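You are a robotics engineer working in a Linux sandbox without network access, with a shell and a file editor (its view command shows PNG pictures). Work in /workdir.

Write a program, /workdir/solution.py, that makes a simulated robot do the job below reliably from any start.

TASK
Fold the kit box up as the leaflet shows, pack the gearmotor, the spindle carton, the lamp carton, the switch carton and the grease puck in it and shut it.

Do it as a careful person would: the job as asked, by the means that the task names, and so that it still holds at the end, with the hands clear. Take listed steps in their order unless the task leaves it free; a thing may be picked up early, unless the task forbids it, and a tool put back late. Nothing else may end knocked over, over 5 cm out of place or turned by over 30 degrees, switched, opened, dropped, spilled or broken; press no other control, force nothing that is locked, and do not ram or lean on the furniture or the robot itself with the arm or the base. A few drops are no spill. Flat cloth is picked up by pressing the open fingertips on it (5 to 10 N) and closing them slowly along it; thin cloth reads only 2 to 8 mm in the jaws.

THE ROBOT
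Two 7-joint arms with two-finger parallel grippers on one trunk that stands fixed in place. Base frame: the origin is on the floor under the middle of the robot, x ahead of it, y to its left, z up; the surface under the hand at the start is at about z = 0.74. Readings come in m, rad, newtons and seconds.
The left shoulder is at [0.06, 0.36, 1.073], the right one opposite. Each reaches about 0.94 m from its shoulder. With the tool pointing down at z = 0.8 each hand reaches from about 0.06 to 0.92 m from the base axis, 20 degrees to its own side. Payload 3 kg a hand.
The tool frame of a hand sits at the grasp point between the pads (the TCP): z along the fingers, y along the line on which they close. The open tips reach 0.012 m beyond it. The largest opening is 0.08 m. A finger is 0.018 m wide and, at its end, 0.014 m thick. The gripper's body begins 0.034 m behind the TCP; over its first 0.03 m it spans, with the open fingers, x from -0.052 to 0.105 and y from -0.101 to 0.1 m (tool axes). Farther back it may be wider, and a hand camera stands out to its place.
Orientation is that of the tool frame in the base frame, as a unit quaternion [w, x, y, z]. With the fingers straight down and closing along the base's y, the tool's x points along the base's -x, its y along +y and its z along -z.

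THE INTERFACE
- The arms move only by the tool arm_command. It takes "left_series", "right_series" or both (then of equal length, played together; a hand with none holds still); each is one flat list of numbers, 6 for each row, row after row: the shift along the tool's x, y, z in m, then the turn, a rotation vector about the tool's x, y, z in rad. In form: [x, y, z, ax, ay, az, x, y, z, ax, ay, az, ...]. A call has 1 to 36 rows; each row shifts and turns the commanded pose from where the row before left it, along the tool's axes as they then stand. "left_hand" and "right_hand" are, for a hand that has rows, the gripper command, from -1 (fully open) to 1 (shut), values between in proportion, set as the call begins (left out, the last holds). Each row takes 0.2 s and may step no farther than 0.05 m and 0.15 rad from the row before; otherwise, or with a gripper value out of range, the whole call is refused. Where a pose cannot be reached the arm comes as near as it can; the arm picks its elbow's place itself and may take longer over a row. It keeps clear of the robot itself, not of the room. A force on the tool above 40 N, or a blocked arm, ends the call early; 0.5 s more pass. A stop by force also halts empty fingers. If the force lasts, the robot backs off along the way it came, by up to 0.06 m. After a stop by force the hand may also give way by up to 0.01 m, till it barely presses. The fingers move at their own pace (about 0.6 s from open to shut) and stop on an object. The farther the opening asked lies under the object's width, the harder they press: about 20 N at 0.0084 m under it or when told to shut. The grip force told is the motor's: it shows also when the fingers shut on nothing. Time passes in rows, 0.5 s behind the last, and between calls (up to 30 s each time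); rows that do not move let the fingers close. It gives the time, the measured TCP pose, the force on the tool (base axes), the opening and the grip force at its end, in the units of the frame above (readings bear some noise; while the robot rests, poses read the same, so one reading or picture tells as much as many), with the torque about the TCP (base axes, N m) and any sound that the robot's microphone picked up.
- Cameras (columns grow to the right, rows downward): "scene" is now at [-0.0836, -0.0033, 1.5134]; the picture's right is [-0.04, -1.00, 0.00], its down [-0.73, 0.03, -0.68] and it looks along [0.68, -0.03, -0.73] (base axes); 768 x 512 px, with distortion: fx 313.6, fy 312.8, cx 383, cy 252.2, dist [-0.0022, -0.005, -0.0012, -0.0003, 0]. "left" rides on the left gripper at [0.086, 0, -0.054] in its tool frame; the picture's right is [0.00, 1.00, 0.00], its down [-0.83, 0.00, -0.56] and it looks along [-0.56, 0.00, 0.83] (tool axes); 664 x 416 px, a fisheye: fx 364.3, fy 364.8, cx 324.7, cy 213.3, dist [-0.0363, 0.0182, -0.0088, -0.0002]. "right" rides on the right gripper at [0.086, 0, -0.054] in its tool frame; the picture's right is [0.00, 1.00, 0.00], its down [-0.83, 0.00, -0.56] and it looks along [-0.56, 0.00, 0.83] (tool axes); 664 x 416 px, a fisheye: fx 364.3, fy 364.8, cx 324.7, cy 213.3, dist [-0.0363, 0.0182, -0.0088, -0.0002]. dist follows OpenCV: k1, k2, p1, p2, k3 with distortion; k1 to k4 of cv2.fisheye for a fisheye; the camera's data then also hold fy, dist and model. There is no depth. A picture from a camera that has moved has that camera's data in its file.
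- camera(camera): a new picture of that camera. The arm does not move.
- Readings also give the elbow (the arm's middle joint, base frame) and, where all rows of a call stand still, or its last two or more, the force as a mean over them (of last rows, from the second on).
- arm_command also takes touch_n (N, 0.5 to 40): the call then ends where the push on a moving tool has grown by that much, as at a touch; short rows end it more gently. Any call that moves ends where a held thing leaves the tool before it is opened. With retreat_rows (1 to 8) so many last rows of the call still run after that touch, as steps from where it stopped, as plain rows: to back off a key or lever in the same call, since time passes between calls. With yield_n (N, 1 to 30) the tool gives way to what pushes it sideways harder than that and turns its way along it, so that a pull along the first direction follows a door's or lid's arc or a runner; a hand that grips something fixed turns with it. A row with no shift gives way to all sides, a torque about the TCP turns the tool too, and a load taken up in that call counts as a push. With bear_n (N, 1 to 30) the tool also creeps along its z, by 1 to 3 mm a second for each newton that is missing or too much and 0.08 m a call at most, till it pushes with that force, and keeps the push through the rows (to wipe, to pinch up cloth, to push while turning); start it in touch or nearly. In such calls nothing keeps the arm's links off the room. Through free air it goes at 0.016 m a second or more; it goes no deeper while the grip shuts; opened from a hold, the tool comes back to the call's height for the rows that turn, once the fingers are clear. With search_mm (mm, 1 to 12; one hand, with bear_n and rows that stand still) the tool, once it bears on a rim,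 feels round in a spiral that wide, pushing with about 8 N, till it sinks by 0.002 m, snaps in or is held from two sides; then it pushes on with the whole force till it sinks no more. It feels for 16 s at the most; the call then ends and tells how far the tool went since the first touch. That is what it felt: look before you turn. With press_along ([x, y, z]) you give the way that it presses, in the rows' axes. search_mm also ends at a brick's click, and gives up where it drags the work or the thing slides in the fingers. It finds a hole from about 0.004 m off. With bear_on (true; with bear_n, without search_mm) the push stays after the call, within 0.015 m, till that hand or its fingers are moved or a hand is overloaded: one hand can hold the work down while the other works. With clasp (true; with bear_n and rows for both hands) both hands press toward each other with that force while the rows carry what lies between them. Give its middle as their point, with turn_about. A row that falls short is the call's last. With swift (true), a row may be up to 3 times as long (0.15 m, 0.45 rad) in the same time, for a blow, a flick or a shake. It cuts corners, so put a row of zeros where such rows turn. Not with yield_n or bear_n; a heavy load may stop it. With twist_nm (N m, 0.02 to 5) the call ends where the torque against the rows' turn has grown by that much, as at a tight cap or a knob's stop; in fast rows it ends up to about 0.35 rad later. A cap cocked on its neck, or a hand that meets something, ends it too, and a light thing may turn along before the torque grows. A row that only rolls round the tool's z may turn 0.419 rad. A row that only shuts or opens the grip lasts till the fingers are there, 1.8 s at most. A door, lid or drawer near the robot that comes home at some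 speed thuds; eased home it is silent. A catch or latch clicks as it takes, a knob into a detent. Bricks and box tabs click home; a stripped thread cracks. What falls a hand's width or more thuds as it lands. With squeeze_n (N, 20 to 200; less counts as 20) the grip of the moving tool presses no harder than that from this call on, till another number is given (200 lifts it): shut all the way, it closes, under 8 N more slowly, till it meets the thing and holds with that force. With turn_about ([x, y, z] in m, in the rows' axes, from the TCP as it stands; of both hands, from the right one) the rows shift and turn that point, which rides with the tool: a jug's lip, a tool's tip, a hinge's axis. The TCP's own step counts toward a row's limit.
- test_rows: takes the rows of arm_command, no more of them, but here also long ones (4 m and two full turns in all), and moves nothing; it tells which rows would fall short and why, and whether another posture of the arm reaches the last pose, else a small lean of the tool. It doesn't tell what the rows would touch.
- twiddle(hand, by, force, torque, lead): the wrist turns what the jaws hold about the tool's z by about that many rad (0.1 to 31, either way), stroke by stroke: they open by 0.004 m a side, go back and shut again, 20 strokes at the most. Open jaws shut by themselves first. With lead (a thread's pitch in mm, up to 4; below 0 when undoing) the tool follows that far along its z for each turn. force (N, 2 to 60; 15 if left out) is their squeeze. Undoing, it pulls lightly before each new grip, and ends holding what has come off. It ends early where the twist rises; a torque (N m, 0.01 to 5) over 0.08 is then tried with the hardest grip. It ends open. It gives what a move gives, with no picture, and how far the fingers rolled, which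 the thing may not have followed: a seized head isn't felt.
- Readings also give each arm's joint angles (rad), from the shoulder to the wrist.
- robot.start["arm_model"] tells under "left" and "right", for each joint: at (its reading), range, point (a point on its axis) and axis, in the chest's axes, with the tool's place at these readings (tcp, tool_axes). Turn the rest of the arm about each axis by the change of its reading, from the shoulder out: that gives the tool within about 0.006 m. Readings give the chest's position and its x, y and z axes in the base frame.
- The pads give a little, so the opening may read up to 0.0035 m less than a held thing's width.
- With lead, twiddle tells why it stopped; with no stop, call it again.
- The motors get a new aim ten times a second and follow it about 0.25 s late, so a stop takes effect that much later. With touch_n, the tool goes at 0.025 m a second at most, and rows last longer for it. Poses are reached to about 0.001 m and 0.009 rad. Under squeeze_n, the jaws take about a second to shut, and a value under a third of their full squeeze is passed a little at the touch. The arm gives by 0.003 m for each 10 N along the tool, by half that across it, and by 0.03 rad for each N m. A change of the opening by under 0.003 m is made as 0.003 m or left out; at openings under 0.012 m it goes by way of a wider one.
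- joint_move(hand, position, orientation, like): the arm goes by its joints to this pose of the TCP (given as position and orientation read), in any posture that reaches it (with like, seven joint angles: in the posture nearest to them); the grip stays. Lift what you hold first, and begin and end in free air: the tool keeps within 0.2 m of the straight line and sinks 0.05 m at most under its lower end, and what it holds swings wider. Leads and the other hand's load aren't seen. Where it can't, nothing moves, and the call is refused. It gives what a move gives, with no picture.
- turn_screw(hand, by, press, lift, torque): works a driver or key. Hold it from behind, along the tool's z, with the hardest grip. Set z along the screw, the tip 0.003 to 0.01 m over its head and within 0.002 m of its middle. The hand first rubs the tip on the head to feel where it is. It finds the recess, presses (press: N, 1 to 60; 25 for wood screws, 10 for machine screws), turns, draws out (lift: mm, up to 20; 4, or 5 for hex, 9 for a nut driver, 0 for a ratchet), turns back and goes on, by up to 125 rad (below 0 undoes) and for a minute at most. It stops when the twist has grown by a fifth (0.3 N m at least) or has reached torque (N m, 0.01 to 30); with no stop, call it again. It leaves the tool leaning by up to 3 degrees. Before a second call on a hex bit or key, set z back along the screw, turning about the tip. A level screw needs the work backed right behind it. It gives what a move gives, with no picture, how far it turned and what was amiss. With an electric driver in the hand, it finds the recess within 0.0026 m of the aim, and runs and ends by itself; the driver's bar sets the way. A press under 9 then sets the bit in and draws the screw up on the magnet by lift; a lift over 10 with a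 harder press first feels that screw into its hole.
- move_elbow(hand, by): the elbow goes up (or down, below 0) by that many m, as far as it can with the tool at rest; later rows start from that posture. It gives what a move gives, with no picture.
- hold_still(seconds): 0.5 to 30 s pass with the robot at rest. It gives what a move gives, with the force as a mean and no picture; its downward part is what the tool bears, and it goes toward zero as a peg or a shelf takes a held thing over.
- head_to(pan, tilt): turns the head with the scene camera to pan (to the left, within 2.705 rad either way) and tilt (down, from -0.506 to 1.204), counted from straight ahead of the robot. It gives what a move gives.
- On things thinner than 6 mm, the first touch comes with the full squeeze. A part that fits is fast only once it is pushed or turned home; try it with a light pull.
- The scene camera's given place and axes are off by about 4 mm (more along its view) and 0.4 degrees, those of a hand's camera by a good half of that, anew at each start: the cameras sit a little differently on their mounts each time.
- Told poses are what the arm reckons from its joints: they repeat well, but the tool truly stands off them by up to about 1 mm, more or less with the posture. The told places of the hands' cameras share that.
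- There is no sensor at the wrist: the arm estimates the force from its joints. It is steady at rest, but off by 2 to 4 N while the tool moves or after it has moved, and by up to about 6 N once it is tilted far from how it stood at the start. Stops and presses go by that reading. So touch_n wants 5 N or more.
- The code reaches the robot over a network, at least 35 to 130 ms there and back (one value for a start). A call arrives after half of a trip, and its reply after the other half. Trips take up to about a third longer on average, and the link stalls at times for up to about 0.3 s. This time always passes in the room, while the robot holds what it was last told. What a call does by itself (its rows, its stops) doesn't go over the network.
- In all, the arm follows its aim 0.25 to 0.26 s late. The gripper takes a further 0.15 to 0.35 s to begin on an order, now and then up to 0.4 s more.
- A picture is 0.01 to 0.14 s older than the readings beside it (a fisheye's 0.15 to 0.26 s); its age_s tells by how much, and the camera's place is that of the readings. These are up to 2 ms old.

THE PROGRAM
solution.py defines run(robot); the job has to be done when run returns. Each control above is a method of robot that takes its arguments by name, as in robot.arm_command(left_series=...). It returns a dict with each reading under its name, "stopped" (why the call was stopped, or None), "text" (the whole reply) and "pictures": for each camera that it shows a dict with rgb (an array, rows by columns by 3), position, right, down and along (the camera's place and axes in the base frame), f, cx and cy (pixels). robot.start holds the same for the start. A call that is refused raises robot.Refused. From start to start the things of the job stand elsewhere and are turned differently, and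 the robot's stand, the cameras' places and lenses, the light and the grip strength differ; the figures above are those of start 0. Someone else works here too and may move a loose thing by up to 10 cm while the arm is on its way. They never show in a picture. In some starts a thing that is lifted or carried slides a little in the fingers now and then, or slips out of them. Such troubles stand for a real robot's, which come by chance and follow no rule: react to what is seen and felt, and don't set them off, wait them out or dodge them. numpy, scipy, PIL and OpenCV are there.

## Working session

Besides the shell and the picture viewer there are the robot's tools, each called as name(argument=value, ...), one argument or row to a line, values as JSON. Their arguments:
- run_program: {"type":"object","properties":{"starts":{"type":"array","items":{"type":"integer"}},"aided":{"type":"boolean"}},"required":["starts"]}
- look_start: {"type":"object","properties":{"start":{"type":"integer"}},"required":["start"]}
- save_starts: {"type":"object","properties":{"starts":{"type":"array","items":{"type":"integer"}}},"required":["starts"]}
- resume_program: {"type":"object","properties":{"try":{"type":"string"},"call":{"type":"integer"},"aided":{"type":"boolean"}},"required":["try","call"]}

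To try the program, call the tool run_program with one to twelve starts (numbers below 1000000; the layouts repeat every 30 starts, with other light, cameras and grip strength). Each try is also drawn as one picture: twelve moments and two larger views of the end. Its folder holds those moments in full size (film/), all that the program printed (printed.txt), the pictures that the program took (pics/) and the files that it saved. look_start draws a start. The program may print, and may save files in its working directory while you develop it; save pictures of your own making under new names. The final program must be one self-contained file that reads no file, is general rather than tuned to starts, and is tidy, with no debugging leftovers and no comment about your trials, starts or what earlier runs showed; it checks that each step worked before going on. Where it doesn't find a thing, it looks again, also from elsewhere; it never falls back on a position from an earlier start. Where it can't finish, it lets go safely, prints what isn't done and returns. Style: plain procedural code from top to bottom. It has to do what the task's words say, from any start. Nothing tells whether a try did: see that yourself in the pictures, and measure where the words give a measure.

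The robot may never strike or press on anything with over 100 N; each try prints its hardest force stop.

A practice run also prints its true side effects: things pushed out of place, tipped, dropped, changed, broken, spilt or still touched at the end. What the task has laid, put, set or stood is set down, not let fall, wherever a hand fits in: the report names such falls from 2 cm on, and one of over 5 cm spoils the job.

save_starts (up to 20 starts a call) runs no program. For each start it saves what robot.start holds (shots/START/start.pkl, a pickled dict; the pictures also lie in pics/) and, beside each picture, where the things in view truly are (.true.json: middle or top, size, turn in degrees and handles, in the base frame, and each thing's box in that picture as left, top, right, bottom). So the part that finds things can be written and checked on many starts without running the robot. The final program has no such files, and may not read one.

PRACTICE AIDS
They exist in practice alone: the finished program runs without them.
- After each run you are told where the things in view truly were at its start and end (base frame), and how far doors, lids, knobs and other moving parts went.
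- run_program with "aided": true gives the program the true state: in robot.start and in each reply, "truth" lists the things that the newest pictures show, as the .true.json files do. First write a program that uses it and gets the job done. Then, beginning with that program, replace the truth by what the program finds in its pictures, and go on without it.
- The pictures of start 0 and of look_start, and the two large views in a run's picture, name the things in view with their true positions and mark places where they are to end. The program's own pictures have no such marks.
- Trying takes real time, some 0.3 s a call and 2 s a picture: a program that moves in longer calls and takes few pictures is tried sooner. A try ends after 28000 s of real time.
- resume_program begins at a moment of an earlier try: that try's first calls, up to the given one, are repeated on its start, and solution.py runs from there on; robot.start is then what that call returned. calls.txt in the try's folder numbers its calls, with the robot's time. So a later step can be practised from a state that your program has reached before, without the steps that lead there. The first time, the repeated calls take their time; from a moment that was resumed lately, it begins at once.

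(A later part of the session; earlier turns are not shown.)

```bash
cd /workdir && cat src/5_fold.py
```

```text
# ---------------------------------------------------------------- folding

def holding(x, y, rotation, opening=0.0):
    """A way to pin the card to the table with the fingertips."""
    return dict(point=np.array([x, y, BOARD]), rotation=rotation, opening=opening,
                part=tip_corner(rotation, -UP, opening))


def hold_pose(hold, above, place=None):
    """The pose that far above the card. Below zero the arm's give turns depth into force."""
    return at(hold["point"] + above * UP, hold["rotation"], hold["part"], place)


def let_go(hand, hold):
    move({hand: [hold_pose(hold, 4), hold_pose(hold, 20)]}, step=10)


def fold_panel(name, pusher, hold, offset, lifting, pushing, to, dwell):
    """Fold a single panel: lift it by its edge, then push it far over, as it springs back by half.

    The other hand pins the card. The pusher meets the panel offset along its edge, with one
    rotation for lifting and another for pushing.
    """
    holder = HANDS[1 - HANDS.index(pusher)]
    _, hinge_point, direction, outline = PANELS[name]
    out = heading(direction)
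    hinge = out[:2] @ hinge_point
    length = max(np.array(outline) @ out[:2]) - hinge
    aside = offset * abs(np.cross(out, UP))
    corner = tip_corner(lifting, -UP - 0.3 * out)
    angle = state["angles"].get(name, 0.0)

    def finger(outward, height, rotation=lifting):
        return at(outward * out + aside + height * UP, rotation, corner)

    def beside(angle):
        return finger(hinge + length * cos(angle) + 6, max(2, length * sin(angle) - 10), pushing)

    openings = {pusher: 0, holder: hold["opening"]}
    if angle > 15:
        travel({pusher: beside(min(angle, 45)), holder: hold_pose(hold, 6)}, 100, openings)
        move({holder: hold_pose(hold, -11)}, step=3)
    else:
        edge = hinge + length
        travel({pusher: finger(edge + 4, 8), holder: hold_pose(hold, 6)}, 100, openings)
        move({pusher: finger(edge + 4, -2.5), holder: hold_pose(hold, -11)}, step=3)
        pinned, floor = where(holder, hold["part"]), where(pusher, corner)[2]
        move({pusher: finger(edge - 5.4, floor - 1.5)}, step=3)
        aim = floor - 1.5 - max(0, where(pusher, corner)[2] - floor - 0.4)
        move({pusher: finger(edge - 12, aim)}, step=3)
        caught = where(pusher, corner)
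        give = (where(holder, hold["part"]) - pinned) @ out
        bite = caught @ out - (edge - 12)
        hinge = caught @ out - length

        def lifted(angle):
            under = np.interp(angle, [0, 10], [0, 125 / length])
            return finger(hinge + (length - bite) * cos(angle) - under * sin(angle) - give * (1 - cos(angle)),
                          caught[2] + (aim - caught[2] + under) * cos(angle) + (length - 0.8 * bite) * sin(angle))

        angle = 21.3
        move({pusher: [lifted(a) for a in np.linspace(0, 45, 9)]}, step=4)
        back = [lifted(a) for a in np.linspace(45, angle, 4)[1:]]
        hinge -= give
        move({pusher: back + [finger(hinge + length * cos(angle) + 6, length * sin(angle) + 1), beside(angle)]}, step=6)

    first = min(angle, 45)
    lean = np.degrees(np.arcsin(-pushing[:, 2] @ out))

    def pushed(angle, lead, press):
        along, face = out * cos(angle) + UP * sin(angle), UP * cos(angle) - out * sin(angle)
        inset = out * sin(lean) + UP * cos(lean) if angle < 90 - lean else along
        point = hinge * out + aside + BOARD / 2 * (UP - face) + lead * face + (length - press) * along - 10 * inset
        upright = turn(np.cross(out, UP), np.interp(angle, [140, 175], [0, lean - 4]))
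        return at(np.maximum(point, [-np.inf, -np.inf, 2]), upright @ pushing, corner)

    move({pusher: [pushed(a, np.interp(a, [first, first + 15, 110, 150], [0, 2.5, 3, 2]),
                          np.interp(a, [first - 1, first + 3, 60, 90], [0, 3, 3, 0]))
                   for a in [*np.arange(first, to, 5), to]]}, step=5)
    wait(dwell)
    rest = 0.54 * to - 6
    away = finger(hinge + length * cos(rest) + 16, length * sin(rest) + 3, pushing)
    move({pusher: [pushed(a, -1, 0) for a in np.arange(to - 10, rest - 8, -10)] + [away]}, step=10)
    let_go(holder, hold)


def fold_far_side():
    fold_panel("far side", RIGHT, holding(-59, 15, tool(-30, -18, 9)), -15, tool(0, -3, -15), tool(20, 14, -15), 160, 3)


def fold_near_side():
    fold_panel("near side", LEFT, holding(52, -18, tool(180, 17, -15)), 18, tool(0, 3, 13), tool(0, -14, 13), 160, 3)


def fold_far_wing():
    fold_panel("far wing", LEFT, holding(-62, 235, tool(30, -18, -12)), 275, tool(0, -3, 15), tool(-20, 14, 17), 180, 2)


def fold_near_wing():
    fold_panel("near wing", RIGHT, holding(44, 277, tool(180, 17, 16)), 233, tool(0, 3, -13), tool(0, -14, -16), 180, 2)


def fold_flap():
    """Less far than the wings: its spring against the front wall is what keeps the lid shut."""
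    fold_panel("flap", LEFT, holding(0, 200, tool(90, 0, -8)), 0, tool(-90, 12, -3), tool(-90, 8, 16), 125, 0.5)


def sweep_ear(hand, side, end):
    """Push an ear round with a fingertip that stays low on it, where it cannot jam."""
    def pushing(angle, above=0):
        rotation = tool(0, side * np.interp(angle, [30, 90, 130], [9, 4, 0]), end * np.interp(angle, [45, 90], [4, 0]))
        height, wall = np.interp(angle, [15, 55], [12, 27]), np.interp(angle, [60, 150], [82, 72])
        along = np.array([-side * sin(angle), end * cos(angle), 0])
        face = np.array([-side * cos(angle), -end * sin(angle), 0])
        hinge = np.array([side * (96.5 + height * cos(wall) / sin(wall)), end * 98.2, height + above])
        girth = rotation @ (tip_corner(rotation, face) - TIP) @ face
        return at(hinge + np.interp(angle, [0, 90, 160], [36, 38, 32]) * along - (girth + 0.5) * face, rotation, TIP)

    travel({hand: pushing(-35)}, 90, {hand: 0})
    move({hand: [pushing(a) for a in range(-15, 166, 15)]}, step=8)
    move({hand: [pushing(a) for a in range(150, 69, -20)] + [pushing(70, 50)]}, step=15)


def nudge_side(hand, side):
    """Stand a side upright again after the work on its ears has spread it."""
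    rotation = tool(0)
    corner = tip_corner(rotation, np.array([-side, 0, -1.0]))
    poses = [at([side * x, -70, z], rotation, corner) for x, z in ((122, 38), (96, 38), (104, 38), (112, 38), (115, 70))]
    travel({hand: poses[0]}, 70, {hand: 0})
    move({hand: poses[1:]}, step=4)


def fold_ears(end):
    """Turn in the ears at the back (end 1) or the front (end -1), the other hand pinning the card."""
    hand, holder = HANDS if end > 0 else HANDS[::-1]
    hold = holding(0, -150 if end > 0 else 160, tool(0, 5), OPEN)
    travel({holder: hold_pose(hold, 6), hand: at([0, 190 * end, 100], tool(0))}, 90, {holder: OPEN})
    move({holder: hold_pose(hold, -9)}, step=4)
    for side in (1, -1):
        sweep_ear(hand, side, end)
        if end < 0:
            nudge_side(hand, side)
    let_go(holder, hold)


def raise_front_wall():
    """Lift the front panels by their edge with one finger, walk the other under it and raise them."""
    hold, opening = holding(0, 15, tool(0, 0, 10)), 20.0
    edge, length = -203.7, 102.2

    def finger(y, z, rotation, which=1, inset=0):
        corner = tip_corner(rotation, np.array([which, 1, -1.0]), opening) - [0, 0, inset]
        return at([which * (opening / 2 + FINGER), y, z], rotation, corner)

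    first = tool(92, 12, 2)
    corner = tip_corner(first, np.array([1, 1, -1.0]), opening)
    travel({RIGHT: finger(edge - 4, 8, first), LEFT: hold_pose(hold, 6)}, 100, {RIGHT: opening, LEFT: 0})
    move({RIGHT: finger(edge - 4, -2.5, first), LEFT: hold_pose(hold, -11)}, step=3)
    move({RIGHT: finger(edge + 7, where(RIGHT, corner)[2] - 2, first)}, step=3)
    hinge = where(RIGHT, corner)[1] + length

    def arc(angle, bite):
        return hinge - (length - bite) * cos(angle), 1 + (length - bite) * sin(angle)

    def raised(angle):
        rotation = tool(np.interp(angle, [13, 40], [84, 88]), np.interp(angle, [13, 40], [-20, -8]),
                        np.interp(angle, [15, 35], [0, -20]))
        return finger(*arc(angle, np.interp(angle, [13, 30], [5, 8])), rotation, -1, 16)

    move({RIGHT: [finger(*arc(a, 4.5), tool(np.interp(a, [0, 6], [92, 100]), np.interp(a, [2, 13], [12, -20]), 2))
                  for a in np.linspace(0, 13, 7)]}, step=4)
    move({RIGHT: finger(*arc(13, 4.5), tool(84, -20), -1, 16)}, step=4, spin=2.9)
    move({RIGHT: [raised(a) for a in range(15, 66, 5)]}, step=6)
    move({RIGHT: [finger(*arc(a, bite), tool(88, -8, -20), -1, 16)
                  for a, bite in ((55, 2), (45, 2), (35, 2), (26, 2), (24, -14))]}, step=10)
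    let_go(LEFT, hold)


def roll_front_wall():
    """Stand the front wall up and roll the inner wall over the ears, then pinch the two together."""
    hold, opening = holding(0, 165, tool(0, 5), OPEN), 44.0

    def standing(angle):
        along, face = np.array([0, -cos(angle), sin(angle)]), np.array([0, sin(angle), cos(angle)])
        reach = 102 * along - 10 * np.array([0, -sin(15), cos(15)]) if angle < 75 else 92 * along
        return at([0, -101.5, 1.5] + 1.5 * face + reach, tool(0, 0, -15), [0, opening / 2 + FINGER, 12])

    def rolling(angle):
        along, face = np.array([0, sin(angle), cos(angle)]), np.array([0, cos(angle), -sin(angle)])
        rotation = tool(0, 0, -np.interp(angle, [70, 125], [15, 6]))
        crease = np.array([0, -101.5 + 6.9 * sin(angle / 2), 49.6 + 6.9 * cos(angle / 2)])
        point = crease + np.interp(angle, [0, 50, 100], [38, 33, 27]) * along + 2 * face
        return at(point - abs(FINGER / 2 * rotation[:, 1] @ face) * face, rotation, [0, (opening + FINGER) / 2, 12])

    travel({LEFT: hold_pose(hold, 6), RIGHT: standing(18)}, 110, {LEFT: OPEN, RIGHT: opening})
    move({LEFT: hold_pose(hold, -9)}, step=4)
    move({RIGHT: [standing(a) for a in range(25, 91, 5)]}, step=10)
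    move({RIGHT: [rolling(a) for a in range(10, 121, 10)]}, step=6)
    move({RIGHT: astride_wall(-98, 23)}, step=5)
    move({RIGHT: astride_wall(-92, 23)}, {RIGHT: 26})
    state["heard"] = ""
    for _ in range(3):
        if state["heard"].count("click") < 2:
            lock_front_wall(hold)
    if "click" not in state["heard"]:
        move({RIGHT: astride_wall(-105, 23)}, {RIGHT: OPEN})
        raise Unfinished("the inner wall's tabs did not click into their slots")
    move({RIGHT: astride_wall(-97.5, 23)}, {RIGHT: 30})
    move({RIGHT: shifted(state["aim"][RIGHT], 80 * UP), LEFT: hold_pose(hold, 80)}, step=15)
    state["angles"] = bent("inner wall", 90)


def astride_wall(y, z):
    return at([0, y, z], tool(0))


def lock_front_wall(hold):
    """Pinch the double wall shut and press it down until its tabs click into their slots.

    The tabs rub on the base, so the arm helps the grip by pulling against the hand that pins the card.
    """
    move({RIGHT: astride_wall(-94, 23), LEFT: hold_pose(hold, -9)}, {RIGHT: 0}, step=4)
    for y in range(-96, -115, -2):
        if reading(RIGHT, "width") < 0.0105:
            break
        move({RIGHT: astride_wall(y, 23)})
    move({RIGHT: astride_wall(-97.5, 23), LEFT: hold_pose(hold, 4)}, step=4)
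    if reading(RIGHT, "width") > 0.012:
        return
    move({RIGHT: [astride_wall(-97.5, 10), astride_wall(-97.5, 13)]}, step=3, retries=0)
    move({RIGHT: astride_wall(-97.5, 13)}, {RIGHT: 30})
    move({RIGHT: [astride_wall(-97.5, 6)] * 2 + [astride_wall(-97.5, 23)]}, step=2)


def on_lid(wall, lid, along, outside=0.0):
    """A point along the lid and outside its middle plane, for given angles of back wall and lid."""
    slope = wall + lid
    return np.array([0, 101.5 + 48 * cos(wall) + along * cos(slope) + outside * sin(slope),
                     1.5 + 48 * sin(wall) + along * sin(slope) - outside * cos(slope)])


# slope of the lid, where along it the finger pushes, lean of the finger
LID_RISE = [(12, 183, 55), (20, 181, 70), (30, 175, 80), (40, 165, 84), (50, 150, 86), (60, 130, 86),
            (66, 112, 86), (72, 90, 86), (80, 72, 82), (90, 65, 74), (100, 65, 66)]


def under_lid(slope, along, lean, gap=0.0):
    """The finger under the lid. It slides toward the hinge, so that the back wall rises first."""
    rotation = tool(90, 0, lean)
    wall = min(90, slope - np.interp(slope, [0, 30, 100], [0, 10, 15]))
    if slope < 90 - lean:
        point = on_lid(wall, slope - wall, 194 + gap * cos(slope + lean), 1 + gap) + rotation @ TIP
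    else:
        point = on_lid(wall, slope - wall, along, 1.5 + gap)
    return at(point, rotation, [9, 0, 12])


def raise_back_wall():
    """Lift the lid by its flap, get a finger under it and stand the back wall up to crease it."""
    hold = holding(0, -45, tool(90, 0, 4))

    def on_flap(slope, off=0):
        flap, lid = slope + np.interp(slope, [0, 30], [70, 62]), min(0.4 * slope, 12)
        return at(on_lid(slope - lid, lid, 193) + (27 + off) * np.array([0, cos(flap), sin(flap)]), tool(0, 0, 90 - flap))

    travel({LEFT: on_flap(0, 30), RIGHT: hold_pose(hold, 6)}, 110, {LEFT: 36, RIGHT: 0})
    move({LEFT: on_flap(0), RIGHT: hold_pose(hold, -9)}, step=4)
    move({LEFT: on_flap(0)}, {LEFT: 0})
    move({LEFT: [on_flap(a) for a in (*range(5, 61, 5), 50, 40, 30, 20, 14)]}, step=20)
    move({LEFT: [on_flap(14)] * 3 + [on_flap(14, 45)]}, {LEFT: 44}, step=20)
    travel({LEFT: shifted(under_lid(7.5, 183, 45), 55 * heading(state["box"][2] + 90))}, 130, {LEFT: 0})
    move({LEFT: [under_lid(*stage) for stage in [(7.5, 183, 45)] + LID_RISE]}, step=12)
    move({LEFT: [under_lid(*stage) for stage in LID_RISE[-2:2:-1] + [(35, 175, 80), (35, 215, 80, 15)]]}, step=25)
    move({RIGHT: hold_pose(hold, 80)}, step=20)


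def shut_lid():
    """Swing the lid over, steer its flap inside the front wall and press the lid down."""
    stop, steering, corner = tool(90, 0, -22), tool(90, 0, -8), [-9, 0, 12]

    def astride(slope, yaw=0, y=104, above=0):
        """One finger on the lid and, once the hand is open, the other behind the back wall."""
        z = 49.5 + (1.5 + (101.5 - y + OPEN * cos(30)) * sin(slope)) / cos(slope) + above
        return at([0, y - OPEN / 2 * cos(30), z - OPEN / 2 * sin(30)], tool(yaw, 0, 30), TIP)

    def shoehorn(y, z):
        return at([0, y, z], steering, corner)

    behind = shifted(under_lid(14, 183, 58), 55 * heading(state["box"][2] + 90))
    travel({LEFT: behind, RIGHT: at([0, -112, 24], stop, corner)}, 210, {LEFT: 0, RIGHT: OPEN})
    move({RIGHT: at([0, -103, 24], stop, corner)}, step=5)
    move({LEFT: [under_lid(*stage) for stage in [(14, 183, 58)] + LID_RISE[1:]]}, step=15)
    over = [under_lid(a, np.interp(a, [100, 135], [65, 56]), np.interp(a, [100, 135], [66, 34])) for a in range(105, 136, 5)]
    move({LEFT: over + [astride(38, yaw, 106) for yaw in (90, 45, 0)]}, step=8)
    move({LEFT: astride(38, 0, 106)}, {LEFT: OPEN})
    move({RIGHT: [at([0, -170, 30], stop, corner), shoehorn(-170, 72)]}, step=20)
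    move({LEFT: [astride(28, 0, 107), astride(24, 0, 106), astride(20)]}, step=6)
    move({RIGHT: [shoehorn(-135, 72), shoehorn(-86, 70)]}, step=6)
    move({LEFT: [astride(14), astride(8), astride(2)], RIGHT: [shoehorn(y, 54.5) for y in (-86, -86, -88)]}, step=3)
    move({LEFT: astride(3), RIGHT: [shoehorn(-100, 56), shoehorn(-115, 70)]}, step=4)
    move({LEFT: [astride(3, 0, 108, 4), astride(3, 0, 110, 70), astride(3, 0, 160, 130)]}, step=15)
    flat = tool(90, 0, -5)
    pressing = [at([0, -75, z], flat, tip_corner(flat, -UP, OPEN)) for z in (85, 60, 48, 60, 160)]
    move({RIGHT: pressing[:3]}, step=5)
    move({RIGHT: pressing[3:]}, step=20)
```

```bash
cd /workdir && cat src/6_run.py src/dev.py x2.py mk.sh lg.sh
```

```text
# ---------------------------------------------------------------- the job

def find_things():
    """Survey the table from high up, and settle which hand is to work at the lid's end."""
    state["reply"] = state["robot"].head_to(pan=0.0, tilt=0.85)
    rest_at({hand: parked(hand) for hand in HANDS}, 300)
    for _ in range(2):
        scene = lay_out(take_picture("scene"))
        find_table(scene)
        state["box"] = search_box(scene, range(-180, 180, 3))
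        if cos(state["box"][2]) > 0:
            break
        state["mirror"] = state["mirror"] * [1, -1, 1]
        state["aim"] = {hand: measured(hand) for hand in HANDS}
    find_fixtures(scene)
    fit_box([scene])
    pictures = [scene] + [lay_out(take_picture(hand)) for hand in HANDS]
    if fit_box(pictures, reaches=(16, 8, 4, 3), calibrate=True) < 0.5:
        raise Unfinished("the flat box is not to be seen")
    find_table(lay_out(scene))
    find_fixtures(scene)
    survey_parts(PARTS)


def choose_stations():
    """Where to fold the box, squared up: one place for the front end, one for all the rest.

    The near edges lie either well on the table or well past its edge, and the hands need room
    before the leaflet. Close to the robot, the front end must be clear of the right shoulder.
    """
    gaps = distance_to(state["fixtures"])
    far = np.array([[x, y, 0] for x, ys in ((194, (-120, -80)), (181, (-50, 10)), (165, (50, 100, 160)), (140, (200, 250)),
                                            (183, (300, 370))) for y in ys])
    options = []
    for x in [state["edge"] + 110, *np.arange(state["edge"] + 160, 606, 5)]:
        room = value_at(gaps, far + [x, -110, 0]).min()
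        options.append((abs(x - 565) + 120 * (x < state["edge"] + 160) + 30 * max(0, 12 - room), x))
    x = min(options)[1]
    return np.array([x, -110.0, 0.0]), np.array([x, -110 + 1.4 * max(0, 560 - x), 0.0])


def drag_way(goal):
    """Places through which the card is slid: first squared up and to the right depth, then sideways."""
    start = state["box"]
    pivot = np.array([0, 75, 0])
    squared = np.array([goal[0], (frame_of(start)[1] @ pivot)[1] + start[1] - pivot[1], goal[2]])
    return [a + (b - a) * share for a, b in ((start, squared), (squared, goal)) for share in np.linspace(0, 1, 7)[1:]]


def inspect(expected=None):
    """Stand back and measure the box's place and the hinges that were worked on. Gives the pictures.

    Packed parts go along with the box; a part that shows well outside it at a new place is noted there.
    """
    before, packed = state["box"], list(filter(is_packed, PARTS))
    for yaw, least in ((None, 0.55), (0, 0.35)):
        rest_at({hand: watching(hand, yaw) for hand in HANDS}, 235)
        pictures = [lay_out(take_picture(camera)) for camera in ("scene",) + HANDS]
        if measure_box(pictures, expected or {}) > least:
            break
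    else:
        raise Unfinished("the box is not to be seen in the shape that it should have")
    for name in PARTS:
        place, size = state["items"][name]
        if name in packed:
            spin = state["box"][2] - before[2]
            place = state["box"] + turn(UP, spin) @ (place - before)
        if not find_part(name, pictures[0]) or np.linalg.norm((state["items"][name][0] - place)[:2]) < 25 \
                or name in packed and in_box([state["items"][name][0] * [1, 1, 0]], 115):
            state["items"][name] = place, size
    return pictures


def cage(side, place, off=0.0):
    """Fingertips just over the table, in the notch beside the lid and in the opposite front corner."""
    points = {LEFT: [side * (120.5 + 16 * off), 166 + 7 * off, 0.6], RIGHT: [-side * (93 + 9 * off), -171.7 - 9 * off, 0.6]}
    rotations = {hand: tool(0, -10 * np.sign(point[0])) for hand, point in points.items()}
    return {hand: at(points[hand], rotation, tip_corner(rotation, -UP), place) for hand, rotation in rotations.items()}


def slide_flat_card(way):
    """Push the card along by its edges, as far as the hands can follow it. Gives the place it got to."""
    level, points = fixture_heights(), hand_points(0)[18:]

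    def within_reach(side):
        places = []
        for place in [state["box"]] + way:
            if not all(reachable(hand, pose) and reachable(hand, shifted(pose, 60 * UP))
                       and headroom(pose, points, level) > 0 for hand, pose in cage(side, place, 1).items()):
                break
            places.append(place)
        return places, side

    places, side = max(within_reach(-1), within_reach(1), key=lambda option: len(option[0]))
    if not places:
        raise Unfinished("the flat box is out of reach")
    outside = cage(side, places[0], 1)
    travel({hand: shifted(pose, 10 * UP) for hand, pose in outside.items()}, 150, {hand: 0 for hand in HANDS})
    move({hand: [pose, cage(side, places[0])[hand]] for hand, pose in outside.items()}, step=4)
    move({hand: [cage(side, place)[hand] for place in places] for hand in HANDS}, step=10, spin=3)
    move({hand: [pose, shifted(pose, 20 * UP)] for hand, pose in cage(side, places[-1], 0.5).items()}, step=6)
    return places[-1]


def slide_by_side(way):
    """Slide the box along by its standing near side."""
    grips = [at([-97.5, 0, 32], tool(90), place=place) for place in [state["box"]] + way]
    travel({RIGHT: grips[0], LEFT: parked(LEFT)}, 200, {RIGHT: 44})
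    move({RIGHT: grips[0]}, {RIGHT: 0})
    move({RIGHT: grips[1:]}, step=10, spin=3)
    move({RIGHT: grips[-1]}, {RIGHT: 44})
    return way[-1]


def bring_to(station, slack=1.0):
    """Slide the box to a station, unless it is there."""
    for _ in range(4):
        if (abs(state["box"] - station) < slack * np.array([5, 10, 2.5])).all():
            return
        way = drag_way(station)
        clear(work_room(way, [station]))
        slide = slide_by_side if state["angles"].get("near side", 0) > 60 else slide_flat_card
        state["box"], state["station"] = slide(way), station
        inspect()
        slack += 0.5
    raise Unfinished("the box could not be slid to where the hands can work on it")


def calibrate():
    """Refine the cameras' mounts on the flat card, seen from two sides by each hand."""
    pictures = []
    for yaw in (0, None):
        rest_at({hand: watching(hand, yaw) for hand in HANDS}, 235)
        pictures += [lay_out(take_picture(hand)) for hand in HANDS]
    fit_box(pictures + [lay_out(take_picture("scene"))], calibrate=True)


def fold(station, step, expected, least):
    """Do a step that should leave hinges at the expected angles, until they rest at the least or more."""
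    for _ in range(3):
        if state["angles"].get("near side", 0) > 60:
            bring_to(station, 2)
        clear(work_room([], [station]))
        step()
        inspect(expected)
        if all(state["angles"][name] >= angle for name, angle in least.items()):
            return
    raise Unfinished(f"the {' and the '.join(least)} would not stay folded")


def fold_box():
    main, front = choose_stations()
    state["station"] = main
    clear(work_room(drag_way(main), [main, front]))
    bring_to(main)
    calibrate()
    fold(main, fold_far_side, {"far side": 84, "far front ear": -12, "far back ear": -12}, {"far side": 76})
    fold(main, fold_near_side, {"near side": 83, "near front ear": -10, "near back ear": -10}, {"near side": 76})
    fold(main, lambda: fold_ears(1), {"far side": 76, "near side": 74, "far back ear": 87, "near back ear": 87},
         {"far back ear": 70, "near back ear": 70})
    fold(front, lambda: fold_ears(-1), {"far side": 84, "near side": 83, "far front ear": 87, "near front ear": 87},
         {"far side": 78, "near side": 78, "far front ear": 68, "near front ear": 68})
    fold(front, raise_front_wall, {"front wall": 22}, {"front wall": 12})
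    fold(front, roll_front_wall, {"far side": 89, "near side": 89}, {})
    fold(main, fold_far_wing, {"far wing": 97}, {"far wing": 88})
    fold(main, fold_near_wing, {"near wing": 96}, {"near wing": 88})
    fold(main, fold_flap, {"flap": 63}, {"flap": 50})
    fold(main, raise_back_wall, {"back wall": 26, "lid": 1}, {"back wall": 10})
    bring_to(main, 4)


def pack_box():
    """Put the parts in one by one, looking over the box after each; one that lies awkwardly is first set down nearer."""
    for _ in range(4 * len(PARTS)):
        name = next((name for name in PARTS if not is_packed(name)), None)
        if name is None:
            return
        if pick_up(name)["upright"]:
            set_down(name, spot_in_box(name))
            inspect()
        else:
            move_aside(name, work_room([], [state["box"]]))
    raise Unfinished(f"the {name} does not stay in the box")


def shut_box():
    """Shut the lid until it stays down and none of the parts shows any more."""
    for _ in range(3):
        shut_lid()
        state["angles"] = {**state["angles"], "flap": 86}
        pictures = inspect({"back wall": 88, "lid": 93})
        showing = [name for name in PARTS if any(find_part(name, picture) for picture in pictures)]
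        if state["angles"]["back wall"] + state["angles"]["lid"] > 174 and not any(map(is_packed, showing)):
            break
    else:
        raise Unfinished("the lid does not stay shut")
    if showing:
        raise Unfinished(f"the {showing[0]} lies outside the box")


def withdraw():
    """Put back a part that is still held, open the hands and raise them clear."""
    if "grip" in state:
        set_down(state["grip"]["name"], state["grip"]["pose"])
    move(dict(state["aim"]), {hand: min(OPEN, reading(hand, "width") * 1000 + 20) for hand in HANDS})
    rest_at({hand: parked(hand) for hand in HANDS}, 300)


def run(robot):
    begin(robot)
    steps = [("finding the box and the parts", find_things), ("folding the box", fold_box),
             ("packing the parts", pack_box), ("shutting the box", shut_box)]
    try:
        while steps:
            steps[0][1]()
            steps.pop(0)
        print("The box is folded, packed and shut.")
    except (Unfinished, robot.Refused) as reason:
        print(f"Stopped: {reason}. Not done: {', '.join(name for name, _ in steps)}.")
    finally:
        withdraw()


# ================================================================ development wrapper
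import json, pickle, sys, time
from PIL import Image
np.set_printoptions(precision=2, suppress=True, linewidth=200)
D = dict(n=0, T={}, dry=False, tag='', last={}, look=0)
LOG = open('log.txt', 'w'); JL = open('joints.txt', 'w')
def log(*a): print(*a, file=LOG, flush=True)
def tagnow():
    f = sys._getframe(2); skip = ('move', 'travel', 'wait', 'take_picture', 'rest_at', 'call', '<lambda>', '<listcomp>', '<dictcomp>', 'straighten_arm', 'fly')
    while f.f_back and f.f_code.co_name in skip: f = f.f_back
    return f"{f.f_code.co_name}:{f.f_lineno}"
def true_box():
    b = D['T']['kit box']; m = state['mirror'][1]
    return np.array([b['centre'][0]*1000, b['centre'][1]*1000*m, b['yaw'] if m > 0 else wrap(180-b['yaw'])])
def true_angles():
    A = {}
    for n, t in D['T'].items():
        if 'now' in t:
            a, b = ('near', 'far') if state['mirror'][1] > 0 else ('far', 'near')
            k = n[8:].replace('left', a).replace('right', b).replace('lid ', '')
            A[k] = t['now']
    return A
def short(n): return ''.join(w[0] for w in n.split()) if ' ' in n else n
def true_item(name):
    t = D['T'][name]; m = state['mirror'][1]
    return np.array([t['centre'][0]*1000, t['centre'][1]*1000*m, t['yaw']*m])
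class Proxy:
    def __init__(s, robot):
        s.robot = robot; s.start = robot.start; s.Refused = robot.Refused; s.note(robot.start)
    def note(s, r):
        for t in r.get('truth') or []: D['T'][t['name']] = t
    def __getattr__(s, name):
        def call(**k):
            D['tag'] = tag = tagnow()
            try: r = getattr(s.robot, name)(**k)
            except s.Refused as e:
                log(f"[{D['n']}] {tag} {name} REFUSED {e}"); raise
            D['n'] += 1; s.note(r); n = D['n']
            if name == 'camera':
                p = r['pictures'][k['camera']]
                if not D['dry']:
                    Image.fromarray(p['rgb']).save(f'p{n}.png')
                    pickle.dump(dict(pic={a: b for a, b in p.items() if a != 'rgb'}, truth=r.get('truth'), known=dict(D['T']), camera=k['camera'], tag=tag, look=D['look'],
                                     state={a: b for a, b in state.items() if a not in ('robot', 'heard', 'reply')}, reply={a: b for a, b in state['reply'].items() if a not in ('pictures', 'truth')}), open(f'p{n}.pkl', 'wb'))
                if r.get('truth'):
                    A = true_angles(); ch = {a: v for a, v in A.items() if abs(v-D['last'].get(a, 0)) >= 1.5}; D['last'].update(ch)
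                    if ch: log(f"[{n}] pic {k['camera']} TRUE", ' '.join(f'{short(a)}={v:.0f}' for a, v in ch.items()))
            elif 'left_position' in r:
                print(json.dumps([n, tag, list(r['left_joint angles']), list(r['right_joint angles']), 'other arm' in r['text'], r['left_width'], r['right_width']], default=lambda a: a.tolist()), file=JL, flush=True)
                old = state['reply']; state['reply'] = r; t = f"[{n}] {tag} {'' if name == 'arm_command' else name} t={r['time']:.0f}"
                for h in HANDS:
                    if arm(h)+'_series' in k or k.get('hand') == arm(h):
                        p = where(h) if 'box' in state else measured(h)[0]
                        t += f" {h[0]}:{np.round(p, 1)} F{np.round(np.array(reading(h, 'ft_force'))*state['mirror']).astype(int)} w{reading(h, 'width')*1e3:.1f}"
                        if abs(reading(h, 'gripper_force')) > 2 and reading(h, 'width') > 0.002: t += f" g{reading(h, 'gripper_force'):.0f}"
                        if name == 'joint_move': t += f" q{np.round(reading(h, 'joint angles'), 2)} from {np.round(old[arm(h)+'_joint angles'], 2)}"
                state['reply'] = old
                if r['stopped']: t += ' STOP '+str(r['stopped'])[:100]
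                log(t, ' '.join(l for l in r['text'].split('\n') if not l.startswith(('time', 'left_', 'right_', 'chest', 'head', 'left joints', 'right joints', 'truth', 'pictures', 'stop')))[:200])
            return r
        return call

real_run = run
def watch():
    """log vision against truth"""
    global find_part, measure_box, is_in_place, inspect
    FP, MB, IP = find_part, measure_box, is_in_place
    def fp(name, picture):
        ok = FP(name, picture); t = f"PART {name[:6]} {picture['camera']} {ok} miss {state['miss']:.1f}"
        if ok:
            t += f" {state['items'][name][0].round(1)}" + ('' if state['items'][name][1] == PARTS[name][0] else ' TIPPED')
            if name in D['T']:
                d = state['items'][name][0]-true_item(name); d[2] = 0 if 'puck' in name else wrap(d[2], 90 if 'spindle' in name else 180)
                t += f" err {d.round(1)}" + (' BIG' if np.hypot(*d[:2]) > 9 else '')
        if sys._getframe(1).f_code.co_name != 'inspect' or 'BIG' in t or 'TIPPED' in t: log(t)
        return ok
    def mb(pictures, expected):
        q = MB(pictures, expected); t = f"BOX q{q:.2f} {state['box'].round(1)}"; A = true_angles() if D['T'] else {}
        if D['T']: t += f" err {(state['box']-true_box()).round(1)}"
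        log(t, ' '.join(f"{short(k)}={state['angles'][k]:.0f}/{A.get(k, np.nan):.0f}" for k in expected)); return q
    def ip(name, picture):
        ok = IP(name, picture)
        if not ok: log('NOT IN PLACE', name)
        return ok
    find_part, measure_box, is_in_place = fp, mb, ip
def resume(robot, blob):
    import base64, zlib
    robot = Proxy(robot); begin(robot); d = pickle.loads(zlib.decompress(base64.b64decode(blob)))
    state.update(d['state']); D['T'] = {**d['known'], **D['T']}; D['last'] = true_angles()
    state['aim'] = {h: measured(h) for h in HANDS}
def peek(cam='scene'):
    take_picture(cam); log('   box', true_box(), {short(a): round(v) for a, v in true_angles().items() if abs(v) > 3})
def run(robot):
    watch(); real_run(Proxy(robot))
#!/bin/sh
cat src/[0-9]_*.py src/dev.py "$@" > solution.py
#!/bin/bash
# lg.sh RUN PATTERN
grep -E "${2:-.}" /workdir/runs/$1/log.txt | sed -E 's/ t=[0-9.]+//; s/\[ +/[/g; s/ +\]/]/g; s/  +/ /g; s/ w0.0//g; s/\. / /g; s/\.\]/]/g' | cut -c1-${3:-170}
```

```bash
cd /workdir && ./mk.sh x2.py && python3 -c "import ast;ast.parse(open('solution.py').read())" && echo ok
```

```text
ok
```

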